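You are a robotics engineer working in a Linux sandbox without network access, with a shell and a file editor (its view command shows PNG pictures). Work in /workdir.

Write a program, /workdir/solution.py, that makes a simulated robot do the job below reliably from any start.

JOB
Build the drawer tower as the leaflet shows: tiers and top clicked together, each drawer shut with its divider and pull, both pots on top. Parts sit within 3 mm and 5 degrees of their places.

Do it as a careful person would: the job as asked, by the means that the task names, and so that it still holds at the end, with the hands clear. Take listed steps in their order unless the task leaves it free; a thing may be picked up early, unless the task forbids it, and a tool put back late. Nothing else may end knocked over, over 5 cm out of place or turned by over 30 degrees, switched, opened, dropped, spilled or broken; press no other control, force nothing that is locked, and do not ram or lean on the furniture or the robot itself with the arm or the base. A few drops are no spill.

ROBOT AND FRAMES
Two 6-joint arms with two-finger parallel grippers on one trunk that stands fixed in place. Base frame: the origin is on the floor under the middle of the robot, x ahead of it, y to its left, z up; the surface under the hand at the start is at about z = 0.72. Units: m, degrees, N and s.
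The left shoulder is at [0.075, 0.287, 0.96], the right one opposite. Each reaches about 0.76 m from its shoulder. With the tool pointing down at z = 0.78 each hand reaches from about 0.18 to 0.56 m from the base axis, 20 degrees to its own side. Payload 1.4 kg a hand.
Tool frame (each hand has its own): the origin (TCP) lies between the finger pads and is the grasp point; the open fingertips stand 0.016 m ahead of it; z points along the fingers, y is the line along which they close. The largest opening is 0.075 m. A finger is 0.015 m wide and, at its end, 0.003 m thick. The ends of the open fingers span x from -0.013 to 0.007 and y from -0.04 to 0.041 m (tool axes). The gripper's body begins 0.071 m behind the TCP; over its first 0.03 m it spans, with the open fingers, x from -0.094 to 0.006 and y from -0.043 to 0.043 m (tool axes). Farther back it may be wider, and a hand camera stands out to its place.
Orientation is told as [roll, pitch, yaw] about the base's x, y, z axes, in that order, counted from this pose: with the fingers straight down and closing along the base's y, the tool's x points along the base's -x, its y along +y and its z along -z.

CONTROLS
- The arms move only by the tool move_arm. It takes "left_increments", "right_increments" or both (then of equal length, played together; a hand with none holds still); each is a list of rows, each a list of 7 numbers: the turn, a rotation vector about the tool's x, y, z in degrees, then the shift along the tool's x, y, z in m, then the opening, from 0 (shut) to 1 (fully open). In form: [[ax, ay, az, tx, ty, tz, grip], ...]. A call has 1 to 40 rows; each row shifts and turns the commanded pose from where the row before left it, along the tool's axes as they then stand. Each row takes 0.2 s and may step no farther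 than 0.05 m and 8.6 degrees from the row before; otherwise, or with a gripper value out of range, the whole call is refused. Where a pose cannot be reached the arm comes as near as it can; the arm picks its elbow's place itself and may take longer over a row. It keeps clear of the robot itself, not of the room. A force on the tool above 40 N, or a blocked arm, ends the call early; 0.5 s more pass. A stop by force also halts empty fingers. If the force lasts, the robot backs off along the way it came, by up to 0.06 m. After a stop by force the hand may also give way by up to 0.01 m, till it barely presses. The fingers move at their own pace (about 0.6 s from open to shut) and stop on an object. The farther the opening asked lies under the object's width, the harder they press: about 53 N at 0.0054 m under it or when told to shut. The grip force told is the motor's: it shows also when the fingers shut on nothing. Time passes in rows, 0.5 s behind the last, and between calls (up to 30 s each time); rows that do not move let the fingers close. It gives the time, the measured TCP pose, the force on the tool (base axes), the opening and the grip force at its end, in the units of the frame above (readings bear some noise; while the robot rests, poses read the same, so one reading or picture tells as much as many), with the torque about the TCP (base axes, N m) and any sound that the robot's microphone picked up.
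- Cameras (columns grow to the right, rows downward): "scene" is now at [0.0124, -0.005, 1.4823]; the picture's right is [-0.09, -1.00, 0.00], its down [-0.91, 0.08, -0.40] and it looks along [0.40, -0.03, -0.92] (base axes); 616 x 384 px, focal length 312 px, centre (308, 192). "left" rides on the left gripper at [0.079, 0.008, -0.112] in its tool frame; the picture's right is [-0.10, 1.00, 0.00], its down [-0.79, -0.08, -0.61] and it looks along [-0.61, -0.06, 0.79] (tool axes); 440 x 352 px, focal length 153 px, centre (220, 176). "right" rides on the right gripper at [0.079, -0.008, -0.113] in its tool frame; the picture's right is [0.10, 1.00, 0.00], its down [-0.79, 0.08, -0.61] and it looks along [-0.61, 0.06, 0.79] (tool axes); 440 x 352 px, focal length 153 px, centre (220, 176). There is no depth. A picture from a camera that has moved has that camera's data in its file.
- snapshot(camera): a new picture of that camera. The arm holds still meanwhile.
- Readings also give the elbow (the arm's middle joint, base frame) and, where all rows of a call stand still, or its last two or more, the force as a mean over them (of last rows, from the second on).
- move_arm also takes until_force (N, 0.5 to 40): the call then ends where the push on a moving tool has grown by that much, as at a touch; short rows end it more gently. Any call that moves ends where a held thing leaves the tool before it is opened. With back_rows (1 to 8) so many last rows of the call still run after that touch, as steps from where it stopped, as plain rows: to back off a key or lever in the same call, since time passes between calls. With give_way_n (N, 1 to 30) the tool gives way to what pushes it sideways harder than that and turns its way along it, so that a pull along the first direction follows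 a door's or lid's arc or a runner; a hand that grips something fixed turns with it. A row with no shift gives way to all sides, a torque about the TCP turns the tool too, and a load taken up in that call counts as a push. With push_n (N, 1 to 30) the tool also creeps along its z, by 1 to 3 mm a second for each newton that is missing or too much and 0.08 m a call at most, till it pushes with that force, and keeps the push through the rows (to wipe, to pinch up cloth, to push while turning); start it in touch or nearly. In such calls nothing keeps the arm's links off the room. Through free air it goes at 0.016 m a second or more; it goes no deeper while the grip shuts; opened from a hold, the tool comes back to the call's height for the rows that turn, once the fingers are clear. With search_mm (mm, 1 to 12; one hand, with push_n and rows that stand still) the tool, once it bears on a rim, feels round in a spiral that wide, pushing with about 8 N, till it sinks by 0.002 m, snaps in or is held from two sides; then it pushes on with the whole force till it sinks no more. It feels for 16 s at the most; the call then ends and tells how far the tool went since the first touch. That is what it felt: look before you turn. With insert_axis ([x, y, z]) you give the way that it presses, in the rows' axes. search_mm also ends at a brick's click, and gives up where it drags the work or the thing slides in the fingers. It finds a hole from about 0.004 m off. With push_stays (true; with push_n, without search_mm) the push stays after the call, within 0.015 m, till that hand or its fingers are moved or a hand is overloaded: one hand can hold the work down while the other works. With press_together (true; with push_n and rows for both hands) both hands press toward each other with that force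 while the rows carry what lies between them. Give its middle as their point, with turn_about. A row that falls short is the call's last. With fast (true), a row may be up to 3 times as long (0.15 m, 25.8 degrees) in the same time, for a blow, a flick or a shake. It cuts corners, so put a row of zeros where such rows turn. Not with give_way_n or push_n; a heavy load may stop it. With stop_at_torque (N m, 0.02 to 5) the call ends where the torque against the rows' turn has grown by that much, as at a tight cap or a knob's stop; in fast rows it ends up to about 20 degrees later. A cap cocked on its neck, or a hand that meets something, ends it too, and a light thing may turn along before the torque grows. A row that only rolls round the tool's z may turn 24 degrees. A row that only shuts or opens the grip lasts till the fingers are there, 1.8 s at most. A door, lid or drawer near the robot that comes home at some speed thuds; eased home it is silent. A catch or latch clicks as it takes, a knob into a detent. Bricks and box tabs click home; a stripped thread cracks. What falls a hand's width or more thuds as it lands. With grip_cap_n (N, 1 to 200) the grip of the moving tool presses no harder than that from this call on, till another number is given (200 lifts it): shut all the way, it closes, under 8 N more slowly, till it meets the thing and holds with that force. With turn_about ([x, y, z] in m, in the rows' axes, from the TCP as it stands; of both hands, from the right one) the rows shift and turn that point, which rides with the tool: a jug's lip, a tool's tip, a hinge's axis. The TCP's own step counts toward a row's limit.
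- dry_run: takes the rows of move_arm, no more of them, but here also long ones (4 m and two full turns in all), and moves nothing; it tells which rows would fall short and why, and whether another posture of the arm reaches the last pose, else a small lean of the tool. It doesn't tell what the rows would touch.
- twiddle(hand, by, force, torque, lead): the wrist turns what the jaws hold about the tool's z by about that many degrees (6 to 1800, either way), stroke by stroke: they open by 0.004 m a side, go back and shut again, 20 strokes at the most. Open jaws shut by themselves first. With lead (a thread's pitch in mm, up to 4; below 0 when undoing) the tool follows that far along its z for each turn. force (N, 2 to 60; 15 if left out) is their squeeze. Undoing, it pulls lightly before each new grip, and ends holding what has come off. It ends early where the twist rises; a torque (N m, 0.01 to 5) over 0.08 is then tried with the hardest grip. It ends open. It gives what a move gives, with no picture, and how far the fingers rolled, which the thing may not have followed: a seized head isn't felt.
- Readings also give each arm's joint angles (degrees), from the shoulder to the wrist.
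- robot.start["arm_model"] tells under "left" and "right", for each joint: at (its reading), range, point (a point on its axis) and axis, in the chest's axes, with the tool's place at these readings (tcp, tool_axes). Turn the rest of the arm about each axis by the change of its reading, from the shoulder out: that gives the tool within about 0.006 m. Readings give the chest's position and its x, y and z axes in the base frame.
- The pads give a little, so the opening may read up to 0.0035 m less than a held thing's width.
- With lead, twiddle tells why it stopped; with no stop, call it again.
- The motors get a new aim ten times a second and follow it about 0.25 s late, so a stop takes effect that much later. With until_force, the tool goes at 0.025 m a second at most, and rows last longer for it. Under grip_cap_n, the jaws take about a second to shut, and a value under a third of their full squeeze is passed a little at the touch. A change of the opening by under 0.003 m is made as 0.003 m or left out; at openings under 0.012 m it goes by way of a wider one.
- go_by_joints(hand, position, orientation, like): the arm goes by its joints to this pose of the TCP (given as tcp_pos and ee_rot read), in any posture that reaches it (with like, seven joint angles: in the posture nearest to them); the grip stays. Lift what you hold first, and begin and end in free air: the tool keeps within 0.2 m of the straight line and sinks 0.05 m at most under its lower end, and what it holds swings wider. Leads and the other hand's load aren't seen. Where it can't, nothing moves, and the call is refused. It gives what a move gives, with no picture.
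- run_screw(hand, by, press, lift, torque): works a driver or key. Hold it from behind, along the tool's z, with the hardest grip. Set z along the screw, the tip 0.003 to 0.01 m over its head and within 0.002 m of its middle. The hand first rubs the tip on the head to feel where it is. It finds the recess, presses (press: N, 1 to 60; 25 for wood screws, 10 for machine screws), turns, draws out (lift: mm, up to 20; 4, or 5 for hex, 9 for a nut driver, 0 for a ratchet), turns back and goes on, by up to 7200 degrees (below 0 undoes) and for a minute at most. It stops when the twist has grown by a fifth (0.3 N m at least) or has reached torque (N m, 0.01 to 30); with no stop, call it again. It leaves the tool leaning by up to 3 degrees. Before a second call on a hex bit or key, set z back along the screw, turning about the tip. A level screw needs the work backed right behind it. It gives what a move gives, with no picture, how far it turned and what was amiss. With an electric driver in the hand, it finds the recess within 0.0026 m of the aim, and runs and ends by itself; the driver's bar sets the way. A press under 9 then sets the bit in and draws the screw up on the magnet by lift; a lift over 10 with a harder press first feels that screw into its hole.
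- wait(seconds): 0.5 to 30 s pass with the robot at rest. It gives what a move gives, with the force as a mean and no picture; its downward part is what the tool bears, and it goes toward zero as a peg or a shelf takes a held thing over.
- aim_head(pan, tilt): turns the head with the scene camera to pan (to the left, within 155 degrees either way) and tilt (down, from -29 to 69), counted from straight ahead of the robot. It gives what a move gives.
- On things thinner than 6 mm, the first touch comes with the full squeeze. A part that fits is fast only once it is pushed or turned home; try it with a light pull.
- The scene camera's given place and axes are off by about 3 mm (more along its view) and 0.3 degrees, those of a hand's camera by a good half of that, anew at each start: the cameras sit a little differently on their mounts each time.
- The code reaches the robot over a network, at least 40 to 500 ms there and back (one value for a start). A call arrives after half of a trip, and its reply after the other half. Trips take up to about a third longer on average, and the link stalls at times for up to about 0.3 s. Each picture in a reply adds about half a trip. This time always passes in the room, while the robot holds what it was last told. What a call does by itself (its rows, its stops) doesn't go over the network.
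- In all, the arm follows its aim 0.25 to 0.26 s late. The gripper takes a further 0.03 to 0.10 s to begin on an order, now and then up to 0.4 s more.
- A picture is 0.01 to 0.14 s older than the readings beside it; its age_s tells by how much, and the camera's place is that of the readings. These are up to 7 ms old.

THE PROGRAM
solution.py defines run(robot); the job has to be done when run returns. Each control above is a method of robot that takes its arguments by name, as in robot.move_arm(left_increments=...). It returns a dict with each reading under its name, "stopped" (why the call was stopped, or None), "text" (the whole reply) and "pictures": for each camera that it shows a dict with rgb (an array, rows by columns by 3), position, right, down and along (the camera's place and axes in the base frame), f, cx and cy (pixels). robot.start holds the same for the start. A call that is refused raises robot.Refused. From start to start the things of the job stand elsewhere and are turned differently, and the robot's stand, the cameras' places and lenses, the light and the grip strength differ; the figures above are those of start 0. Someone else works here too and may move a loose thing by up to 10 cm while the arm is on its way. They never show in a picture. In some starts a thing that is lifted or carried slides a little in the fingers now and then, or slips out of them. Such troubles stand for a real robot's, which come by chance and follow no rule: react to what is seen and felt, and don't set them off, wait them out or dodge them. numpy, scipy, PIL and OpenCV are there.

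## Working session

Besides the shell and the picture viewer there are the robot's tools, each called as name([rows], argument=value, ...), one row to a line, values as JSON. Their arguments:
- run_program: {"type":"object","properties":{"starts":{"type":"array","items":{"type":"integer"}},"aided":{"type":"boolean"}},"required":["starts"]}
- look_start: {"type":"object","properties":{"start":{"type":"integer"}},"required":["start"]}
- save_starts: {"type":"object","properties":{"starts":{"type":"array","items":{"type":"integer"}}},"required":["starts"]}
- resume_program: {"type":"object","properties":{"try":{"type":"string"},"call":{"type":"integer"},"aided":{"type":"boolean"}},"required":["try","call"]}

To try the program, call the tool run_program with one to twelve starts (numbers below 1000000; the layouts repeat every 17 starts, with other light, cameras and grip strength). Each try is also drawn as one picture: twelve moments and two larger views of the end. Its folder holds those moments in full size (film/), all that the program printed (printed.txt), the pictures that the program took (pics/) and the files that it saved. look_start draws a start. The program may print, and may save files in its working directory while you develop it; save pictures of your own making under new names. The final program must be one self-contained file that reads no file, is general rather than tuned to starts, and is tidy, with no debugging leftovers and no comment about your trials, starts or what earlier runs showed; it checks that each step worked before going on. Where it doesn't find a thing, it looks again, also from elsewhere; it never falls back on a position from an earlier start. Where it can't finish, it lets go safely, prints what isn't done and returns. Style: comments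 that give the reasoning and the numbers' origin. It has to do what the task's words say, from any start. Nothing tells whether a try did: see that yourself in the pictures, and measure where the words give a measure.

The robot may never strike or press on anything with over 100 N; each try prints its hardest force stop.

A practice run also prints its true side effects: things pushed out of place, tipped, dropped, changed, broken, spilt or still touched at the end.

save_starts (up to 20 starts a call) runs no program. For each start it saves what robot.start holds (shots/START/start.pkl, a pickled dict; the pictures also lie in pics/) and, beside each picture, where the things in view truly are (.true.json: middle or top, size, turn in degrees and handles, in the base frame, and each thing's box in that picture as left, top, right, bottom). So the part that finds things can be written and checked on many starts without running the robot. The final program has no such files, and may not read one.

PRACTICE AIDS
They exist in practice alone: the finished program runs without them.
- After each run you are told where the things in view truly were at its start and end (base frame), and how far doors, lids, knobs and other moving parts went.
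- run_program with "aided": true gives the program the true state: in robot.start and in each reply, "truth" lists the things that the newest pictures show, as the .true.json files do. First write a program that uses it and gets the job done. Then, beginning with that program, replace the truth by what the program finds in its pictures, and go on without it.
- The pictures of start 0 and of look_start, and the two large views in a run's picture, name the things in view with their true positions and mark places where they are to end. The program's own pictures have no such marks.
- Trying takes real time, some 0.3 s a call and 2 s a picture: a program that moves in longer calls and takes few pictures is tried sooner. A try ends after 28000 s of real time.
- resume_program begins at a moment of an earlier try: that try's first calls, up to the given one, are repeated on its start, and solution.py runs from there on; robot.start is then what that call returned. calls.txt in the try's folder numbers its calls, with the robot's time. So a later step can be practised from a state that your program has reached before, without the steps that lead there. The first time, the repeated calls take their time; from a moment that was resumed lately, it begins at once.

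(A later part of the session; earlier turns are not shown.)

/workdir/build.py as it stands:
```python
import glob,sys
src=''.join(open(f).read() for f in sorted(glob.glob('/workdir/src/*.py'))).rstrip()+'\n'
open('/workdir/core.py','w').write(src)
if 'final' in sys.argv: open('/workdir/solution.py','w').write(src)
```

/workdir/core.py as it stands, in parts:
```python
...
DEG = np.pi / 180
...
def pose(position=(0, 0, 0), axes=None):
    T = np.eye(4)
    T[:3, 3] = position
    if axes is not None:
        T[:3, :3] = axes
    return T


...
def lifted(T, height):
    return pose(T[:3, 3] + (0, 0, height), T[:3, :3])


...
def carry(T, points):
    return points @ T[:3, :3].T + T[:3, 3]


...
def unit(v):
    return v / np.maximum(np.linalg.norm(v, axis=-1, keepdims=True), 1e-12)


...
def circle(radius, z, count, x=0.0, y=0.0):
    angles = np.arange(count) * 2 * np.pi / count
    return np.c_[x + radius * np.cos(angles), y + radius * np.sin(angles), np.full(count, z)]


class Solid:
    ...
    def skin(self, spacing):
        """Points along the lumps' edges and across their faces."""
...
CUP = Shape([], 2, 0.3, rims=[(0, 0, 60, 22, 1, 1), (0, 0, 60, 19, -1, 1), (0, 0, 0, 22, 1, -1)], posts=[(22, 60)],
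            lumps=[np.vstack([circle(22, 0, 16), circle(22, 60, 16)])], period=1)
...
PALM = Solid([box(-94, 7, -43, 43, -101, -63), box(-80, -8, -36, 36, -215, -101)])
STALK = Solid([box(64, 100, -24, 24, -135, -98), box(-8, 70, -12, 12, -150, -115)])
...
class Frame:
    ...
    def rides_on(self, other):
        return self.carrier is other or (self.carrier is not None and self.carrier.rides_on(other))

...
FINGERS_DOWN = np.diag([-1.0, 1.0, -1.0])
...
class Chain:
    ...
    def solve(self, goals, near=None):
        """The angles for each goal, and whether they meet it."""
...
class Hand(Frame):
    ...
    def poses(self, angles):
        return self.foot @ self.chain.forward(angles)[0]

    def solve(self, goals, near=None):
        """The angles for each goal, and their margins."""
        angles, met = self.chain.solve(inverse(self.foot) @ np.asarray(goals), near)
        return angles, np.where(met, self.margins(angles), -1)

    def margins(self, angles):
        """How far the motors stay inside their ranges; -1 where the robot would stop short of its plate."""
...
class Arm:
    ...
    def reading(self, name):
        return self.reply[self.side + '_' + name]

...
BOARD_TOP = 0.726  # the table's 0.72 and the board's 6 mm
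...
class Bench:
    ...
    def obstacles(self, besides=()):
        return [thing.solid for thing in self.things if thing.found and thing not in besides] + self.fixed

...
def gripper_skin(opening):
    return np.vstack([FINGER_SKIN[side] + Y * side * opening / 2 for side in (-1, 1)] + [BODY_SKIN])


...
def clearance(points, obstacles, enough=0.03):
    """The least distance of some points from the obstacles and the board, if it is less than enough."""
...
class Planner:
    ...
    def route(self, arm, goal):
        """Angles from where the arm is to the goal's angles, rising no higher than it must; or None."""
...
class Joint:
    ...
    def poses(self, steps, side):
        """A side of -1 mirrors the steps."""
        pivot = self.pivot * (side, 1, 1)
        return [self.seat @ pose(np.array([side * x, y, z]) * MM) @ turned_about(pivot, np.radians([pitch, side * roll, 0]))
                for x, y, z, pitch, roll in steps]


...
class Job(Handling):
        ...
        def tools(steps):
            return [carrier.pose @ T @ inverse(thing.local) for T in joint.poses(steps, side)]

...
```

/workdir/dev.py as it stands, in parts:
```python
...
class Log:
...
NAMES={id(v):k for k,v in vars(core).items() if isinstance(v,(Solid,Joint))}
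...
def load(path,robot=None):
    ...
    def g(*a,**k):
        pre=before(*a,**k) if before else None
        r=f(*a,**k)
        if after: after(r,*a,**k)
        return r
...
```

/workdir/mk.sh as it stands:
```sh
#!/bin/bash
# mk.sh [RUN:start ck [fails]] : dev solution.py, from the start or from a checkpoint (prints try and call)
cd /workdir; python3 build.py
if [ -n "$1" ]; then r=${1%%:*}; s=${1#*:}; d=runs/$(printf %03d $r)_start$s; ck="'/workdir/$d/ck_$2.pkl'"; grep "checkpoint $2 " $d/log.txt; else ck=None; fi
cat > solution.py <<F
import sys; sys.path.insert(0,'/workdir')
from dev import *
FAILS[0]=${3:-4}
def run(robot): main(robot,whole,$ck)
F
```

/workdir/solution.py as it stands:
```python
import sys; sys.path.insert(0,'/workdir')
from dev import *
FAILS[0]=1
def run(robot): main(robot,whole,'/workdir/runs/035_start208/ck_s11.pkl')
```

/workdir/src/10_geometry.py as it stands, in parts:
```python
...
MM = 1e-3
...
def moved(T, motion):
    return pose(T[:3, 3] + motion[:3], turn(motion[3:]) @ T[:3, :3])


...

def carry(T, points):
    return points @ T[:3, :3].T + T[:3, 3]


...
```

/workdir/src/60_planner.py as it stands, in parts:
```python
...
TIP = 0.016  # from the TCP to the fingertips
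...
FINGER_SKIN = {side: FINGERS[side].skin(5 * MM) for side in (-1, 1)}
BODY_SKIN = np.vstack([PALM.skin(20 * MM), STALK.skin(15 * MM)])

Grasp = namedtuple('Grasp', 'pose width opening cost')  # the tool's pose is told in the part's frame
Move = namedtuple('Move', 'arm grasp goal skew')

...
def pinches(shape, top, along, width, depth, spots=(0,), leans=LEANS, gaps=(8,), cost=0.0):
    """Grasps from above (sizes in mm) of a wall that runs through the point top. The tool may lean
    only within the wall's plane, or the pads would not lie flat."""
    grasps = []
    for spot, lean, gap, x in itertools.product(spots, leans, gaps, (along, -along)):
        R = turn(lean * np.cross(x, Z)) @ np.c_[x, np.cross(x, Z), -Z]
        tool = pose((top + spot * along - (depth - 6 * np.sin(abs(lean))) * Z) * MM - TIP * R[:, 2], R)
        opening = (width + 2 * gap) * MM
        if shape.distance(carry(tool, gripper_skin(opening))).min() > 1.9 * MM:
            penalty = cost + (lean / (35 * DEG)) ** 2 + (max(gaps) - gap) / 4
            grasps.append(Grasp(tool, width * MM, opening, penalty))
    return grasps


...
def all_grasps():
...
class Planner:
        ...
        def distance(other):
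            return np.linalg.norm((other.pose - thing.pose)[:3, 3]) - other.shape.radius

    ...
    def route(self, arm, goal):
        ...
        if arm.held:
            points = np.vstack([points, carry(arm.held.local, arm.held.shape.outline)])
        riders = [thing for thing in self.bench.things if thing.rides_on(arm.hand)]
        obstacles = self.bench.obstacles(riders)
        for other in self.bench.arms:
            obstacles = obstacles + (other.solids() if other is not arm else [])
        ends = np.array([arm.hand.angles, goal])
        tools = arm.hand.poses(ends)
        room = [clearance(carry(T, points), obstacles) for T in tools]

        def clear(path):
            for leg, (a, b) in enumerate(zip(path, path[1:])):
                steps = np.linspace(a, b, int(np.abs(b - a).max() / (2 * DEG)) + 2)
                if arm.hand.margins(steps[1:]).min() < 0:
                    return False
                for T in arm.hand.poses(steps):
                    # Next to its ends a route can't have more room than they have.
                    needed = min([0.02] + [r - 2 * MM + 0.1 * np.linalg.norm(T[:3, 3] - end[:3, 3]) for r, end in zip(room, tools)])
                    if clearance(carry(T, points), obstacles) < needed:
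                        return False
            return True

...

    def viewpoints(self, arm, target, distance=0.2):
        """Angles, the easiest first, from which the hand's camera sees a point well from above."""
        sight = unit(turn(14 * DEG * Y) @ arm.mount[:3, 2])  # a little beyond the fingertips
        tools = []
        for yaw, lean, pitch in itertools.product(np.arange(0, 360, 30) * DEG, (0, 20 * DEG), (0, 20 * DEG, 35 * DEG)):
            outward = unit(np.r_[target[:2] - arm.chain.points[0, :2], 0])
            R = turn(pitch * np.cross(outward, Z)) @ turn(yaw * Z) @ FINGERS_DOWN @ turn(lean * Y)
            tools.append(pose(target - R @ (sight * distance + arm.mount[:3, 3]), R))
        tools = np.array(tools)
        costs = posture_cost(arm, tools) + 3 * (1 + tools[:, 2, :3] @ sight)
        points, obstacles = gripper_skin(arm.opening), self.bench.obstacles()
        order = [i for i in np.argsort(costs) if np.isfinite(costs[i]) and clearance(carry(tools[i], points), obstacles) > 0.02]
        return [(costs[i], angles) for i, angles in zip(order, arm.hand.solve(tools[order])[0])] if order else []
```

```bash
cd /workdir && cat > rt.py <<'E'
# rt.py RUN:start ck : why no route
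from dev import *
r,s=sys.argv[1].split(':'); j=load('runs/%03d_start%s/ck_%s.pkl'%(int(r),s,sys.argv[2]))
side,goal=j.bench.last_goal; arm=next(a for a in j.bench.arms if a.side==side)
print(side,arm.hand.angles/DEG,goal/DEG); print(arm.hand.pose,arm.hand.poses(goal))
points=gripper_skin(arm.reading('gripper_width'))
if arm.held: points=np.vstack([points,carry(arm.held.local,arm.held.shape.outline)])
riders=[t for t in j.bench.things if t.rides_on(arm.hand)]; obs=j.bench.obstacles(riders)
for T in (arm.hand.pose,arm.hand.poses(goal)):
    print([(c,round(clearance(carry(T,points),[(so,P,c)]),4)) for so,P,c in obs if clearance(carry(T,points),[(so,P,c)],.02)<.02], carry(T,points)[:,2].min()-BOARD_TOP)
for k,e in enumerate((arm.hand.angles,goal)):
    T0=arm.hand.poses(e)
    for h in np.arange(.80,1.04,.03):
        T=lifted(T0,max(0,h-T0[2,3])); inward=unit(np.r_[arm.chain.points[0,:2]-T[:2,3],0]); ds=np.r_[0:.2:.02,-.02:-.12:-.02]
        a,m=arm.hand.solve([pose(inward*d)@T for d in ds],e); ok=(m>2*DEG)&(a[:,2]>24*DEG)
        if ok.any():
            i=ok.argmax(); st=np.linspace(e,a[i],8); print(k,'%.2f'%h,'d',ds[i],(a[i]/DEG).round(),[round(clearance(carry(P,points),obs)*1e3) for P in arm.hand.poses(st)])
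        else: print(k,h,'none')
print(j.planner.route(arm,goal))
E
python3 rt.py 37:208 b306
```

```text
right [23.087 74.965 31.466 74.43  89.949 28.066] [47.532 44.873 57.408 78.266 89.542  1.821]
[[-0.996  0.087  0.     0.501]
 [ 0.087  0.996 -0.003 -0.089]
 [-0.    -0.003 -1.     0.782]
 [ 0.     0.     0.     1.   ]] [[-0.698 -0.716  0.002  0.338]
 [-0.716  0.698  0.     0.007]
 [-0.002 -0.001 -1.     0.916]
 [ 0.     0.     0.     1.   ]]
[('purple', np.float64(0.0095)), ('pink', np.float64(0.0096)), ('grey', np.float64(0.0171)), ('grey', np.float64(0.017))] 0.02790506574134899
[] 0.1627187837024302
0 0.80 d 0.0 [23. 75. 27. 79. 90. 28.] [10, 10, 10, 10, 10, 10, 10, 10]
0 0.83 d 0.02 [23. 63. 44. 74. 90. 28.] [10, 9, 6, 5, 4, 2, -1, -2]
0 0.86 d 0.02 [23. 64. 36. 81. 90. 28.] [10, 9, 6, 5, 4, 2, -1, -2]
0 0.89 d 0.04 [23. 55. 45. 80. 90. 28.] [10, 7, 5, 1, -2, -4, -3, 4]
0 0.92 d 0.06 [23. 48. 51. 82. 90. 28.] [10, 6, 3, -2, -4, -3, 10, 27]
0 0.95 d 0.08 [23. 43. 54. 84. 90. 28.] [10, 6, 0, -4, -3, 14, 30, 30]
0 0.98 d 0.12 [22. 32. 64. 85. 90. 27.] [10, 5, -3, -4, 14, 30, 30, 30]
0 1.01 d 0.18 [22. 18. 78. 85. 90. 27.] [10, 2, -4, 10, 30, 30, 30, 30]
1 0.80 d 0.0 [48. 45. 57. 78. 90.  2.] [24, 24, 24, 24, 24, 24, 24, 24]
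1 0.83 d 0.0 [48. 45. 57. 78. 90.  2.] [24, 24, 24, 24, 24, 24, 24, 24]
1 0.86 d 0.0 [48. 45. 57. 78. 90.  2.] [24, 24, 24, 24, 24, 24, 24, 24]
1 0.89 d 0.0 [48. 45. 57. 78. 90.  2.] [24, 24, 24, 24, 24, 24, 24, 24]
1 0.92 d 0.0 [48. 45. 56. 79. 90.  2.] [24, 25, 25, 26, 26, 27, 27, 28]
1 0.95 d 0.02 [47. 39. 59. 82. 90.  2.] [24, 29, 30, 30, 30, 30, 30, 30]
1 0.98 d 0.04 [47. 35. 60. 86. 90.  2.] [24, 30, 30, 30, 30, 30, 30, 30]
1 1.01 d 0.1 [47. 20. 74. 86. 90.  2.] [24, 30, 30, 30, 30, 30, 30, 30]
None
```

```bash
cd /workdir && python3 - <<'E'
p='src/60_planner.py'; s=open(p).read()
a=s.index("        def clear(path):"); b=s.index("    def viewpoints(")
s=s[:a]+'''        def clear(a, b, widening):
            """Next to its ends a route can't have more room than they have; from there it widens to 2 cm."""
            steps = np.linspace(a, b, int(np.abs(b - a).max() / (2 * DEG)) + 2)
            return arm.hand.margins(steps[1:-1] if len(steps) > 2 else steps[1:]).min() >= 0 and all(
                clearance(carry(T, points), obstacles) >= min(0.02, *(room - 2 * MM + widening * distances(tools, T)))
                for T in arm.hand.poses(steps))

        @functools.cache
        def way_up(k, height, widening):
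            """Straight up from an end if that can be; else aslant, or leaning to reach farther."""
            T = lifted(tools[k], max(0, height - tools[k][2, 3]))
            across = np.cross(unit(np.r_[T[:2, 3] - arm.chain.points[0, :2], 0]), Z)
            angles, margin = arm.hand.solve([moved(T, np.r_[shift, lean * across]) for shift, lean in WAYS_UP], ends[k])
            return next((up for up in angles[(margin > 2 * DEG) & (angles[:, 2] > 24 * DEG)][:20]
                         if clear(ends[k], up, widening)), None)

        # Loose parts may have been moved, so all but short ways lead over the tallest of them.
        low = min(T[2, 3] for T in tools)
        if np.linalg.norm((tools[0] - tools[1])[:2, 3]) > 0.04:
            low = max(low, *(T[2, 3] - carry(T, points)[:, 2].min() + BOARD_TOP + CUP.high[2] + 0.02 for T in tools))
        middle = arm.hand.solve([pose((0.32, arm.chain.points[0, 1] * 0.7, 0.99), FINGERS_DOWN)])[0][0]
        for widening, via, height in itertools.product((0.1, 0), ([], [middle]), np.arange(low, max(1.03, low + 0.01), 0.03)):
            path = [way_up(0, height, widening), *via, way_up(1, height, widening)]
            if all(angles is not None for angles in path) and all(clear(a, b, widening) for a, b in zip(path, path[1:])):
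                path = [ends[0], *path, goal]
                return [b for a, b in zip(path, path[1:]) if np.abs(b - a).max() > 1e-3] or [goal]
        return None

'''+s[b:]
s=s.replace("room = [clearance(carry(T, points), obstacles) for T in tools]","room = np.array([clearance(carry(T, points), obstacles) for T in tools])")
s=s.replace('''BODY_SKIN = np.vstack([PALM.skin(20 * MM), STALK.skin(15 * MM)])
''','''BODY_SKIN = np.vstack([PALM.skin(20 * MM), STALK.skin(15 * MM)])
WAYS_UP = sorted(itertools.product([0 * Z, *circle(0.025, 0, 8), *circle(0.06, 0, 8), *circle(0.12, 0, 8)], np.radians([0, 12, 24, 36])),
                 key=lambda way: np.linalg.norm(way[0]) + 0.15 * way[1])
''')
s=s.replace('''        if shape.distance(carry(tool, gripper_skin(opening))).min() > 1.9 * MM:
''','''        nearly_shut = np.vstack([carry(tool, gripper_skin((width + 2) * MM)) + error * MM * along for error in (-2, 2)])
        if shape.distance(carry(tool, gripper_skin(opening))).min() > 1.9 * MM and shape.distance(nearly_shut).min() > 0.5 * MM:
''')
open(p,'w').write(s)
p='src/10_geometry.py'; s=open(p).read()
s=s.replace('''def carry(T, points):''','''def distances(poses, T):
    return np.linalg.norm(poses[..., :3, 3] - T[:3, 3], axis=-1)


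def carry(T, points):''')
open(p,'w').write(s)
E
python3 - <<'E'
from dev import *
import collections
for k,v in all_grasps().items(): print(NAMES[id(k)],len(v),dict(collections.Counter(tuple((carry(g.pose,TIP*Z)[:2]/MM).round().astype(int).tolist()) for g in v)))
E
python3 build.py; python3 - <<'E'
from dev import *
import collections
t=time.time()
for k,v in all_grasps().items(): print(NAMES[id(k)],len(v),dict(collections.Counter(tuple((carry(g.pose,TIP*Z)[:2]/MM).round().astype(int).tolist()) for g in v)))
print(time.time()-t)
E
time python3 rt.py 37:208 b306 | tail -n 3
```

```text
TIER 176 {(-48, -12): 24, (-48, 5): 24, (-48, 22): 22, (48, -12): 24, (48, 5): 24, (48, 22): 22, (-10, 60): 18, (10, 60): 18}
TRAY 28 {(-50, -8): 4, (-50, -24): 4, (-16, -60): 2, (-24, -60): 4, (50, 8): 2, (50, 24): 4, (16, 60): 4, (24, 60): 4}
DRAWER 194 {(-19, -58): 20, (19, -58): 20, (-22, -58): 10, (22, -58): 10, (-8, 58): 18, (8, 58): 18, (-41, -10): 17, (-41, -24): 18, (-41, 32): 14, (41, -10): 17, (41, -24): 18, (41, 32): 14}
PULL 66 {(0, 0): 28, (0, -8): 8, (0, -9): 2, (0, 7): 28}
DIVIDER 42 {(-8, 0): 14, (0, 0): 14, (8, 0): 14}
POT 56 {(0, 0): 56}
CUP 224 {(0, 0): 224}
TIER 172 {(-48, -12): 24, (-48, 5): 24, (-48, 22): 22, (48, -12): 24, (48, 5): 24, (48, 22): 22, (-10, 60): 16, (10, 60): 16}
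TRAY 28 {(-50, -8): 4, (-50, -24): 4, (-16, -60): 2, (-24, -60): 4, (50, 8): 2, (50, 24): 4, (16, 60): 4, (24, 60): 4}
DRAWER 174 {(-19, -58): 20, (19, -58): 20, (-22, -58): 10, (22, -58): 10, (-8, 58): 18, (8, 58): 18, (-41, -10): 14, (-41, -24): 17, (-41, 32): 8, (41, -10): 14, (41, -24): 17, (41, 32): 8}
PULL 66 {(0, 0): 28, (0, -8): 8, (0, -9): 2, (0, 7): 28}
DIVIDER 42 {(-8, 0): 14, (0, 0): 14, (8, 0): 14}
POT 56 {(0, 0): 56}
CUP 224 {(0, 0): 224}
0.46277856826782227
1 0.98 d 0.04 [47. 35. 60. 86. 90.  2.] [24, 30, 30, 30, 30, 30, 30, 30]
1 1.01 d 0.1 [47. 20. 74. 86. 90.  2.] [24, 30, 30, 30, 30, 30, 30, 30]
[array([0.353, 1.011, 0.553, 1.384, 1.551, 0.442]), array([0.829, 0.785, 0.968, 1.398, 1.563, 0.032]), array([0.83 , 0.783, 1.002, 1.366, 1.563, 0.032])]
real	0m1.330s
user	0m1.329s
sys	0m0.180s
```

```bash
cd /workdir && ./mk.sh
```

```text
(no output)
```

run_program(starts=[221,224,225,226,227,228,229,230,231,232,233,234], aided=true)

```text
start 221: the program ran to its end; ended at 914 s after 446 calls; force stops 0; side effects: none; picture: runs/038_start221/film.png
truly, at the start (base frame, m): drawer tier middle [0.399, -0.083, 0.751], turned -9.0 degrees; drawer pull middle [0.336, -0.334, 0.736], turned -94.0 degrees; small drawer middle [0.229, 0.146, 0.743], turned 134.0 degrees; drawer divider middle [0.48, -0.366, 0.741], turned -90.0 degrees; drawer pull middle [0.273, -0.417, 0.736], turned 90.0 degrees; small drawer middle [0.251, -0.12, 0.743], turned -86.0 degrees; drawer divider middle [0.428, -0.366, 0.741], turned -90.0 degrees; drawer divider middle [0.376, -0.366, 0.741], turned -90.0 degrees; drawer pull middle [0.208, -0.275, 0.736], turned 106.0 degrees; small drawer middle [0.246, 0.327, 0.743], turned -35.0 degrees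; pen cup middle [0.204, -0.377, 0.756], turned -73.0 degrees; clip pot middle [0.286, -0.001, 0.743], turned 94.0 degrees; drawer tier middle [0.467, 0.332, 0.751], turned 136.0 degrees; drawer tier middle [0.479, 0.089, 0.751], turned -70.0 degrees; top tray middle [0.449, -0.24, 0.736], turned -74.0 degrees; work board middle [0.356, -0.066, 0.727], turned -90.0 degrees
truly, at the end (base frame, m): drawer tier middle [0.346, -0.021, 0.751], turned -45.0 degrees; drawer pull middle [0.3, -0.069, 0.802], turned -45.0 degrees; small drawer middle [0.346, -0.023, 0.795], turned -45.0 degrees; drawer pull middle [0.298, -0.068, 0.846], turned -45.0 degrees; small drawer middle [0.346, -0.023, 0.75], turned -45.0 degrees; drawer pull middle [0.299, -0.068, 0.757], turned -45.0 degrees; small drawer middle [0.345, -0.022, 0.839], turned -45.0 degrees; pen cup middle [0.352, 0.013, 0.898], turned 62.0 degrees; clip pot middle [0.341, -0.055, 0.885], turned 135.0 degrees; drawer tier middle [0.346, -0.021, 0.795], turned -45.0 degrees; drawer tier middle [0.346, -0.021, 0.839], turned -45.0 degrees; top tray middle [0.346, -0.021, 0.869], turned -45.0 degrees

start 224: the program ran to its end; ended at 842 s after 396 calls; force stops 0; side effects: none; picture: runs/038_start224/film.png
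truly, at the start (base frame, m): drawer tier middle [0.48, -0.08, 0.751], turned -90.0 degrees; drawer pull middle [0.297, -0.324, 0.736], turned -65.0 degrees; small drawer middle [0.296, 0.156, 0.743], turned -134.0 degrees; drawer divider middle [0.535, -0.38, 0.741], turned -90.0 degrees; drawer pull middle [0.286, -0.411, 0.736], turned -28.0 degrees; small drawer middle [0.305, -0.135, 0.743], turned -86.0 degrees; drawer divider middle [0.483, -0.38, 0.741], turned -90.0 degrees; drawer divider middle [0.431, -0.38, 0.741], turned -90.0 degrees; drawer pull middle [0.377, -0.267, 0.736], turned 31.0 degrees; small drawer middle [0.302, 0.328, 0.743], turned 159.0 degrees; pen cup middle [0.247, -0.253, 0.756], turned 140.0 degrees; clip pot middle [0.358, -0.037, 0.743], turned 63.0 degrees; drawer tier middle [0.534, 0.246, 0.751], turned -152.0 degrees; drawer tier middle [0.495, 0.075, 0.751], turned -86.0 degrees; top tray middle [0.545, -0.22, 0.736], turned -111.0 degrees; work board middle [0.41, -0.08, 0.727], turned -90.0 degrees
truly, at the end (base frame, m): drawer tier middle [0.345, -0.024, 0.751], turned -46.0 degrees; drawer pull middle [0.297, -0.071, 0.802], turned -46.0 degrees; small drawer middle [0.344, -0.026, 0.795], turned -46.0 degrees; drawer pull middle [0.297, -0.072, 0.846], turned -46.0 degrees; small drawer middle [0.344, -0.026, 0.75], turned -46.0 degrees; drawer pull middle [0.297, -0.071, 0.757], turned -46.0 degrees; small drawer middle [0.344, -0.026, 0.839], turned -46.0 degrees; pen cup middle [0.352, 0.009, 0.898], turned 94.0 degrees; clip pot middle [0.339, -0.058, 0.885], turned -46.0 degrees; drawer tier middle [0.345, -0.024, 0.795], turned -46.0 degrees; drawer tier middle [0.345, -0.024, 0.839], turned -46.0 degrees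; top tray middle [0.345, -0.024, 0.869], turned -46.0 degrees

start 225: the program ran to its end; ended at 677 s after 347 calls; force stops 0; side effects: none; picture: runs/038_start225/film.png
truly, at the start (base frame, m): drawer tier middle [0.514, 0.084, 0.751], turned 82.0 degrees; drawer pull middle [0.333, -0.235, 0.736], turned -79.0 degrees; small drawer middle [0.304, 0.229, 0.743], turned -102.0 degrees; drawer divider middle [0.527, -0.222, 0.741], turned -91.0 degrees; drawer pull middle [0.256, -0.254, 0.736], turned -51.0 degrees; small drawer middle [0.303, 0.029, 0.743], turned -87.0 degrees; drawer divider middle [0.475, -0.221, 0.741], turned -91.0 degrees; drawer divider middle [0.423, -0.219, 0.741], turned -91.0 degrees; drawer pull middle [0.239, -0.055, 0.736], turned -156.0 degrees; small drawer middle [0.346, 0.452, 0.743], turned -41.0 degrees; pen cup middle [0.372, -0.131, 0.756], turned -66.0 degrees; clip pot middle [0.299, 0.131, 0.743], turned 88.0 degrees; drawer tier middle [0.542, 0.411, 0.751], turned -177.0 degrees; drawer tier middle [0.498, 0.234, 0.751], turned -87.0 degrees; top tray middle [0.5, -0.044, 0.736], turned -95.0 degrees; work board middle [0.409, 0.081, 0.727], turned -91.0 degrees
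truly, at the end (base frame, m): drawer tier middle [0.346, -0.009, 0.751], turned -45.0 degrees; drawer pull middle [0.298, -0.055, 0.802], turned -45.0 degrees; small drawer middle [0.344, -0.01, 0.75], turned -46.0 degrees; drawer pull middle [0.298, -0.055, 0.846], turned -46.0 degrees; small drawer middle [0.345, -0.009, 0.795], turned -45.0 degrees; drawer pull middle [0.298, -0.055, 0.757], turned -46.0 degrees; small drawer middle [0.345, -0.01, 0.839], turned -46.0 degrees; pen cup middle [0.352, 0.025, 0.898], turned -112.0 degrees; clip pot middle [0.34, -0.042, 0.885], turned 45.0 degrees; drawer tier middle [0.346, -0.009, 0.795], turned -45.0 degrees; drawer tier middle [0.346, -0.009, 0.839], turned -45.0 degrees; top tray middle [0.346, -0.009, 0.869], turned -45.0 degrees

start 226: the program ran to its end; ended at 937 s after 420 calls; force stops 0; side effects: none; picture: runs/038_start226/film.png
truly, at the start (base frame, m): drawer tier middle [0.431, 0.018, 0.751], turned 14.0 degrees; drawer pull middle [0.313, -0.175, 0.736], turned 175.0 degrees; small drawer middle [0.254, 0.242, 0.743], turned -9.0 degrees; drawer divider middle [0.484, -0.274, 0.741], turned -92.0 degrees; drawer pull middle [0.306, -0.29, 0.736], turned -107.0 degrees; small drawer middle [0.263, -0.021, 0.743], turned -88.0 degrees; drawer divider middle [0.432, -0.272, 0.741], turned -92.0 degrees; drawer divider middle [0.38, -0.27, 0.741], turned -92.0 degrees; drawer pull middle [0.264, -0.266, 0.736], turned -2.0 degrees; small drawer middle [0.287, 0.398, 0.743], turned 63.0 degrees; pen cup middle [0.218, -0.164, 0.756], turned -148.0 degrees; clip pot middle [0.291, 0.125, 0.743], turned 93.0 degrees; drawer tier middle [0.463, 0.406, 0.751], turned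 16.0 degrees; drawer tier middle [0.46, 0.182, 0.751], turned -88.0 degrees; top tray middle [0.449, -0.132, 0.736], turned -96.0 degrees; work board middle [0.37, 0.031, 0.727], turned -92.0 degrees
truly, at the end (base frame, m): drawer tier middle [0.336, -0.016, 0.751], turned -44.0 degrees; drawer pull middle [0.29, -0.063, 0.757], turned -44.0 degrees; small drawer middle [0.335, -0.017, 0.75], turned -44.0 degrees; drawer pull middle [0.29, -0.064, 0.846], turned -44.0 degrees; small drawer middle [0.335, -0.017, 0.795], turned -44.0 degrees; drawer pull middle [0.29, -0.064, 0.802], turned -44.0 degrees; small drawer middle [0.335, -0.017, 0.839], turned -44.0 degrees; pen cup middle [0.342, 0.018, 0.898], turned -147.0 degrees; clip pot middle [0.331, -0.05, 0.885], turned 46.0 degrees; drawer tier middle [0.336, -0.016, 0.795], turned -44.0 degrees; drawer tier middle [0.336, -0.016, 0.839], turned -44.0 degrees; top tray middle [0.336, -0.016, 0.869], turned -44.0 degrees

start 227: the program ran to its end; ended at 599 s after 306 calls; force stops 0; side effects: tower pot is still touched; picture: runs/038_start227/film.png
truly, at the start (base frame, m): drawer tier middle [0.483, -0.01, 0.751], turned -90.0 degrees; drawer pull middle [0.275, -0.36, 0.736], turned 34.0 degrees; small drawer middle [0.327, 0.169, 0.743], turned -94.0 degrees; drawer divider middle [0.541, -0.31, 0.741], turned -90.0 degrees; drawer pull middle [0.348, -0.187, 0.736], turned -57.0 degrees; small drawer middle [0.309, -0.067, 0.743], turned -86.0 degrees; drawer divider middle [0.489, -0.31, 0.741], turned -90.0 degrees; drawer divider middle [0.437, -0.31, 0.741], turned -90.0 degrees; drawer pull middle [0.354, -0.318, 0.736], turned -67.0 degrees; small drawer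 middle [0.314, 0.366, 0.743], turned -71.0 degrees; pen cup middle [0.364, -0.249, 0.756], turned 17.0 degrees; clip pot middle [0.301, 0.055, 0.743], turned 100.0 degrees; drawer tier middle [0.502, 0.317, 0.751], turned 28.0 degrees; drawer tier middle [0.494, 0.111, 0.751], turned -94.0 degrees; top tray middle [0.53, -0.147, 0.736], turned -173.0 degrees; work board middle [0.413, -0.011, 0.727], turned -90.0 degrees
truly, at the end (base frame, m): drawer tier middle [0.353, -0.041, 0.751], turned -44.0 degrees; drawer pull middle [0.307, -0.089, 0.846], turned -44.0 degrees; small drawer middle [0.352, -0.042, 0.75], turned -45.0 degrees; drawer pull middle [0.306, -0.088, 0.757], turned -45.0 degrees; small drawer middle [0.353, -0.042, 0.795], turned -44.0 degrees; drawer pull middle [0.307, -0.089, 0.802], turned -44.0 degrees; small drawer middle [0.353, -0.042, 0.839], turned -44.0 degrees; pen cup middle [0.364, -0.249, 0.756], turned 17.0 degrees; clip pot middle [0.245, 0.423, 0.984], turned -179.0 degrees; drawer tier middle [0.353, -0.041, 0.795], turned -44.0 degrees; drawer tier middle [0.353, -0.041, 0.839], turned -44.0 degrees; top tray middle [0.353, -0.041, 0.869], turned -44.0 degrees

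start 228: the program ran to its end; ended at 442 s after 233 calls; force stops 0; side effects: none; picture: runs/038_start228/film.png
truly, at the start (base frame, m): drawer tier middle [0.43, 0.02, 0.751], turned -90.0 degrees; drawer pull middle [0.322, -0.204, 0.736], turned 60.0 degrees; small drawer middle [0.275, 0.2, 0.743], turned -94.0 degrees; drawer divider middle [0.485, -0.28, 0.741], turned -90.0 degrees; drawer pull middle [0.292, -0.256, 0.736], turned -81.0 degrees; small drawer middle [0.271, -0.016, 0.743], turned 34.0 degrees; drawer divider middle [0.433, -0.28, 0.741], turned -90.0 degrees; drawer divider middle [0.381, -0.28, 0.741], turned -90.0 degrees; drawer pull middle [0.186, -0.317, 0.736], turned -33.0 degrees; small drawer middle [0.222, 0.399, 0.743], turned -4.0 degrees; pen cup middle [0.215, -0.197, 0.756], turned 2.0 degrees; clip pot middle [0.257, 0.106, 0.743], turned -82.0 degrees; drawer tier middle [0.453, 0.426, 0.751], turned 103.0 degrees; drawer tier middle [0.468, 0.179, 0.751], turned -109.0 degrees; top tray middle [0.463, -0.112, 0.736], turned 98.0 degrees; work board middle [0.36, 0.02, 0.727], turned -90.0 degrees
truly, at the end (base frame, m): drawer tier middle [0.347, -0.022, 0.751], turned -46.0 degrees; drawer pull middle [0.298, -0.068, 0.757], turned -46.0 degrees; small drawer middle [0.346, -0.023, 0.75], turned -46.0 degrees; drawer divider middle [0.485, -0.28, 0.741], turned -90.0 degrees; drawer pull middle [0.299, -0.068, 0.802], turned -46.0 degrees; small drawer middle [0.346, -0.023, 0.795], turned -46.0 degrees; drawer pull middle [0.186, -0.317, 0.735], turned -33.0 degrees; small drawer middle [0.222, 0.399, 0.743], turned -4.0 degrees; pen cup middle [0.215, -0.197, 0.756], turned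 2.0 degrees; clip pot middle [0.257, 0.106, 0.743], turned -82.0 degrees; drawer tier middle [0.347, -0.022, 0.795], turned -46.0 degrees; drawer tier middle [0.347, -0.022, 0.839], turned -46.0 degrees; top tray middle [0.463, -0.112, 0.736], turned 98.0 degrees; work board middle [0.36, 0.02, 0.727], turned -90.0 degrees
Traceback (most recent call last):
Refused: it found no way there; nothing moved

start 229: the program ran to its end; ended at 591 s after 343 calls; force stops 0; side effects: none; picture: runs/038_start229/film.png
truly, at the start (base frame, m): drawer tier middle [0.535, -0.092, 0.751], turned 95.0 degrees; drawer pull middle [0.298, -0.208, 0.736], turned 115.0 degrees; small drawer middle [0.325, 0.1, 0.743], turned -94.0 degrees; drawer divider middle [0.535, -0.38, 0.741], turned -90.0 degrees; drawer pull middle [0.3, -0.382, 0.736], turned 63.0 degrees; small drawer middle [0.296, -0.044, 0.743], turned -1.0 degrees; drawer divider middle [0.483, -0.38, 0.741], turned -90.0 degrees; drawer divider middle [0.431, -0.38, 0.741], turned -90.0 degrees; drawer pull middle [0.291, -0.284, 0.736], turned 38.0 degrees; small drawer middle [0.349, 0.287, 0.743], turned 56.0 degrees; pen cup middle [0.389, -0.244, 0.756], turned -2.0 degrees; clip pot middle [0.408, -0.025, 0.743], turned -64.0 degrees; drawer tier middle [0.519, 0.324, 0.751], turned 139.0 degrees; drawer tier middle [0.509, 0.129, 0.751], turned 161.0 degrees; top tray middle [0.54, -0.24, 0.736], turned -15.0 degrees; work board middle [0.41, -0.08, 0.727], turned -90.0 degrees
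truly, at the end (base frame, m): drawer tier middle [0.348, -0.043, 0.751], turned -45.0 degrees; drawer pull middle [0.301, -0.09, 0.757], turned -45.0 degrees; small drawer middle [0.347, -0.044, 0.75], turned -45.0 degrees; drawer pull middle [0.302, -0.091, 0.846], turned -45.0 degrees; small drawer middle [0.347, -0.044, 0.839], turned -45.0 degrees; drawer pull middle [0.3, -0.09, 0.802], turned -45.0 degrees; small drawer middle [0.346, -0.044, 0.795], turned -45.0 degrees; pen cup middle [0.354, -0.009, 0.898], turned -1.0 degrees; clip pot middle [0.343, -0.077, 0.885], turned -135.0 degrees; drawer tier middle [0.348, -0.043, 0.795], turned -45.0 degrees; drawer tier middle [0.348, -0.043, 0.839], turned -45.0 degrees; top tray middle [0.348, -0.043, 0.869], turned -45.0 degrees

start 230: the program ran to its end; ended at 631 s after 400 calls; force stops 0; side effects: none; picture: runs/038_start230/film.png
truly, at the start (base frame, m): drawer tier middle [0.596, 0.001, 0.751], turned -107.0 degrees; drawer pull middle [0.32, -0.155, 0.736], turned -6.0 degrees; small drawer middle [0.375, 0.2, 0.743], turned -94.0 degrees; drawer divider middle [0.585, -0.28, 0.741], turned -90.0 degrees; drawer pull middle [0.298, -0.25, 0.736], turned 124.0 degrees; small drawer middle [0.403, -0.066, 0.743], turned -89.0 degrees; drawer divider middle [0.533, -0.28, 0.741], turned -90.0 degrees; drawer divider middle [0.481, -0.28, 0.741], turned -90.0 degrees; drawer pull middle [0.345, -0.283, 0.736], turned 105.0 degrees; small drawer middle [0.405, 0.395, 0.743], turned -138.0 degrees; pen cup middle [0.434, -0.178, 0.756], turned -3.0 degrees; clip pot middle [0.456, 0.073, 0.743], turned -111.0 degrees; drawer tier middle [0.569, 0.362, 0.751], turned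 -88.0 degrees; drawer tier middle [0.52, 0.186, 0.751], turned 82.0 degrees; top tray middle [0.545, -0.14, 0.736], turned -94.0 degrees; work board middle [0.46, 0.02, 0.727], turned -90.0 degrees
truly, at the end (base frame, m): drawer tier middle [0.37, -0.022, 0.751], turned -45.0 degrees; drawer pull middle [0.322, -0.068, 0.757], turned -45.0 degrees; small drawer middle [0.368, -0.022, 0.75], turned -45.0 degrees; drawer pull middle [0.322, -0.068, 0.802], turned -45.0 degrees; small drawer middle [0.369, -0.023, 0.795], turned -45.0 degrees; drawer pull middle [0.322, -0.069, 0.846], turned -45.0 degrees; small drawer middle [0.369, -0.023, 0.839], turned -45.0 degrees; pen cup middle [0.376, 0.012, 0.898], turned -3.0 degrees; clip pot middle [0.364, -0.056, 0.885], turned -135.0 degrees; drawer tier middle [0.37, -0.022, 0.795], turned -45.0 degrees; drawer tier middle [0.37, -0.022, 0.839], turned -45.0 degrees; top tray middle [0.37, -0.022, 0.869], turned -45.0 degrees

start 231: the program ran to its end; ended at 626 s after 323 calls; force stops 0; side effects: tower pot is still touched; picture: runs/038_start231/film.png
truly, at the start (base frame, m): drawer tier middle [0.482, 0.001, 0.751], turned -90.0 degrees; drawer pull middle [0.34, -0.219, 0.736], turned -117.0 degrees; small drawer middle [0.307, 0.148, 0.743], turned 4.0 degrees; drawer divider middle [0.537, -0.299, 0.741], turned -90.0 degrees; drawer pull middle [0.372, -0.168, 0.736], turned 23.0 degrees; small drawer middle [0.337, -0.056, 0.743], turned -89.0 degrees; drawer divider middle [0.485, -0.299, 0.741], turned -90.0 degrees; drawer divider middle [0.433, -0.299, 0.741], turned -90.0 degrees; drawer pull middle [0.274, -0.347, 0.736], turned -132.0 degrees; small drawer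 middle [0.318, 0.376, 0.743], turned 78.0 degrees; pen cup middle [0.276, -0.199, 0.756], turned -115.0 degrees; clip pot middle [0.322, 0.028, 0.743], turned -86.0 degrees; drawer tier middle [0.561, 0.362, 0.751], turned 161.0 degrees; drawer tier middle [0.498, 0.156, 0.751], turned -86.0 degrees; top tray middle [0.507, -0.18, 0.736], turned -94.0 degrees; work board middle [0.412, 0.001, 0.727], turned -90.0 degrees
truly, at the end (base frame, m): drawer tier middle [0.34, -0.017, 0.751], turned -45.0 degrees; drawer pull middle [0.293, -0.064, 0.802], turned -45.0 degrees; small drawer middle [0.339, -0.019, 0.75], turned -46.0 degrees; drawer pull middle [0.292, -0.064, 0.757], turned -46.0 degrees; small drawer middle [0.339, -0.018, 0.795], turned -45.0 degrees; drawer pull middle [0.293, -0.065, 0.846], turned -45.0 degrees; small drawer middle [0.34, -0.019, 0.839], turned -45.0 degrees; pen cup middle [0.276, -0.199, 0.756], turned -115.0 degrees; clip pot middle [0.246, 0.419, 0.986], turned 0.0 degrees; drawer tier middle [0.34, -0.017, 0.795], turned -45.0 degrees; drawer tier middle [0.34, -0.017, 0.839], turned -45.0 degrees; top tray middle [0.34, -0.017, 0.869], turned -45.0 degrees

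start 232: the program ran to its end; ended at 790 s after 360 calls; force stops 0; side effects: none; picture: runs/038_start232/film.png
truly, at the start (base frame, m): drawer tier middle [0.518, 0.03, 0.751], turned -91.0 degrees; drawer pull middle [0.329, -0.319, 0.736], turned -27.0 degrees; small drawer middle [0.367, 0.232, 0.743], turned -172.0 degrees; drawer divider middle [0.57, -0.27, 0.741], turned -91.0 degrees; drawer pull middle [0.424, -0.258, 0.736], turned -111.0 degrees; small drawer middle [0.343, -0.023, 0.743], turned -87.0 degrees; drawer divider middle [0.518, -0.27, 0.741], turned -91.0 degrees; drawer divider middle [0.466, -0.269, 0.741], turned -91.0 degrees; drawer pull middle [0.29, -0.206, 0.736], turned -8.0 degrees; small drawer middle [0.377, 0.382, 0.743], turned -24.0 degrees; pen cup middle [0.326, -0.15, 0.756], turned -145.0 degrees; clip pot middle [0.361, 0.13, 0.743], turned 80.0 degrees; drawer tier middle [0.632, 0.357, 0.751], turned -40.0 degrees; drawer tier middle [0.544, 0.176, 0.751], turned -37.0 degrees; top tray middle [0.515, -0.124, 0.736], turned 146.0 degrees; work board middle [0.448, 0.031, 0.727], turned -91.0 degrees
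truly, at the end (base frame, m): drawer tier middle [0.352, -0.014, 0.751], turned -46.0 degrees; drawer pull middle [0.304, -0.06, 0.846], turned -45.0 degrees; small drawer middle [0.351, -0.015, 0.75], turned -45.0 degrees; drawer pull middle [0.304, -0.06, 0.802], turned -45.0 degrees; small drawer middle [0.351, -0.015, 0.795], turned -45.0 degrees; drawer pull middle [0.304, -0.06, 0.757], turned -45.0 degrees; small drawer middle [0.351, -0.014, 0.839], turned -45.0 degrees; pen cup middle [0.358, 0.02, 0.898], turned 35.0 degrees; clip pot middle [0.346, -0.048, 0.885], turned 45.0 degrees; drawer tier middle [0.352, -0.014, 0.795], turned -45.0 degrees; drawer tier middle [0.352, -0.014, 0.839], turned -45.0 degrees; top tray middle [0.352, -0.014, 0.869], turned -45.0 degrees

start 233: the program ran to its end; ended at 643 s after 384 calls; force stops 0; side effects: tower pot is still touched; picture: runs/038_start233/film.png
truly, at the start (base frame, m): drawer tier middle [0.455, 0.008, 0.751], turned 73.0 degrees; drawer pull middle [0.267, -0.221, 0.736], turned 92.0 degrees; small drawer middle [0.335, 0.225, 0.743], turned 40.0 degrees; drawer divider middle [0.54, -0.273, 0.741], turned -89.0 degrees; drawer pull middle [0.339, -0.327, 0.736], turned 151.0 degrees; small drawer middle [0.305, -0.033, 0.743], turned -85.0 degrees; drawer divider middle [0.488, -0.274, 0.741], turned -89.0 degrees; drawer divider middle [0.436, -0.275, 0.741], turned -89.0 degrees; drawer pull middle [0.305, -0.142, 0.736], turned 39.0 degrees; small drawer middle [0.307, 0.379, 0.743], turned 166.0 degrees; pen cup middle [0.38, -0.137, 0.756], turned -139.0 degrees; clip pot middle [0.316, 0.096, 0.743], turned -124.0 degrees; drawer tier middle [0.526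, 0.328, 0.751], turned 163.0 degrees; drawer tier middle [0.491, 0.181, 0.751], turned -85.0 degrees; top tray middle [0.514, -0.16, 0.736], turned 94.0 degrees; work board middle [0.409, 0.024, 0.727], turned -89.0 degrees
truly, at the end (base frame, m): drawer tier middle [0.344, -0.016, 0.751], turned -46.0 degrees; drawer pull middle [0.296, -0.062, 0.802], turned -46.0 degrees; small drawer middle [0.343, -0.017, 0.795], turned -46.0 degrees; drawer pull middle [0.295, -0.062, 0.846], turned -46.0 degrees; small drawer middle [0.343, -0.017, 0.75], turned -46.0 degrees; drawer pull middle [0.296, -0.062, 0.757], turned -46.0 degrees; small drawer middle [0.343, -0.017, 0.839], turned -46.0 degrees; pen cup middle [0.38, -0.137, 0.756], turned -139.0 degrees; clip pot middle [0.251, 0.413, 0.982], turned -180.0 degrees; drawer tier middle [0.344, -0.016, 0.795], turned -46.0 degrees; drawer tier middle [0.344, -0.016, 0.839], turned -46.0 degrees; top tray middle [0.344, -0.016, 0.869], turned -46.0 degrees

start 234: the program ran to its end; ended at 606 s after 350 calls; force stops 0; side effects: tower pot is still touched; picture: runs/038_start234/film.png
truly, at the start (base frame, m): drawer tier middle [0.469, -0.072, 0.751], turned -90.0 degrees; drawer pull middle [0.274, -0.203, 0.736], turned 42.0 degrees; small drawer middle [0.305, 0.135, 0.743], turned 60.0 degrees; drawer divider middle [0.524, -0.372, 0.741], turned -90.0 degrees; drawer pull middle [0.253, -0.277, 0.736], turned -69.0 degrees; small drawer middle [0.313, -0.121, 0.743], turned 92.0 degrees; drawer divider middle [0.472, -0.372, 0.741], turned -90.0 degrees; drawer divider middle [0.42, -0.371, 0.741], turned -90.0 degrees; drawer pull middle [0.361, -0.332, 0.736],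 turned 134.0 degrees; small drawer middle [0.31, 0.288, 0.743], turned 125.0 degrees; pen cup middle [0.346, -0.22, 0.756], turned 127.0 degrees; clip pot middle [0.301, -0.033, 0.743], turned -98.0 degrees; drawer tier middle [0.463, 0.342, 0.751], turned 176.0 degrees; drawer tier middle [0.514, 0.076, 0.751], turned 48.0 degrees; top tray middle [0.54, -0.226, 0.736], turned -94.0 degrees; work board middle [0.399, -0.071, 0.727], turned -90.0 degrees
truly, at the end (base frame, m): drawer tier middle [0.34, -0.02, 0.751], turned -46.0 degrees; drawer pull middle [0.291, -0.065, 0.757], turned -46.0 degrees; small drawer middle [0.338, -0.021, 0.75], turned -46.0 degrees; drawer pull middle [0.291, -0.066, 0.802], turned -46.0 degrees; small drawer middle [0.339, -0.021, 0.839], turned -46.0 degrees; drawer pull middle [0.292, -0.066, 0.846], turned -46.0 degrees; small drawer middle [0.339, -0.021, 0.795], turned -46.0 degrees; pen cup middle [0.346, -0.22, 0.756], turned 127.0 degrees; clip pot middle [0.249, 0.42, 0.984], turned 180.0 degrees; drawer tier middle [0.34, -0.02, 0.795], turned -46.0 degrees; drawer tier middle [0.34, -0.02, 0.839], turned -46.0 degrees; top tray middle [0.34, -0.02, 0.869], turned -46.0 degrees
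```

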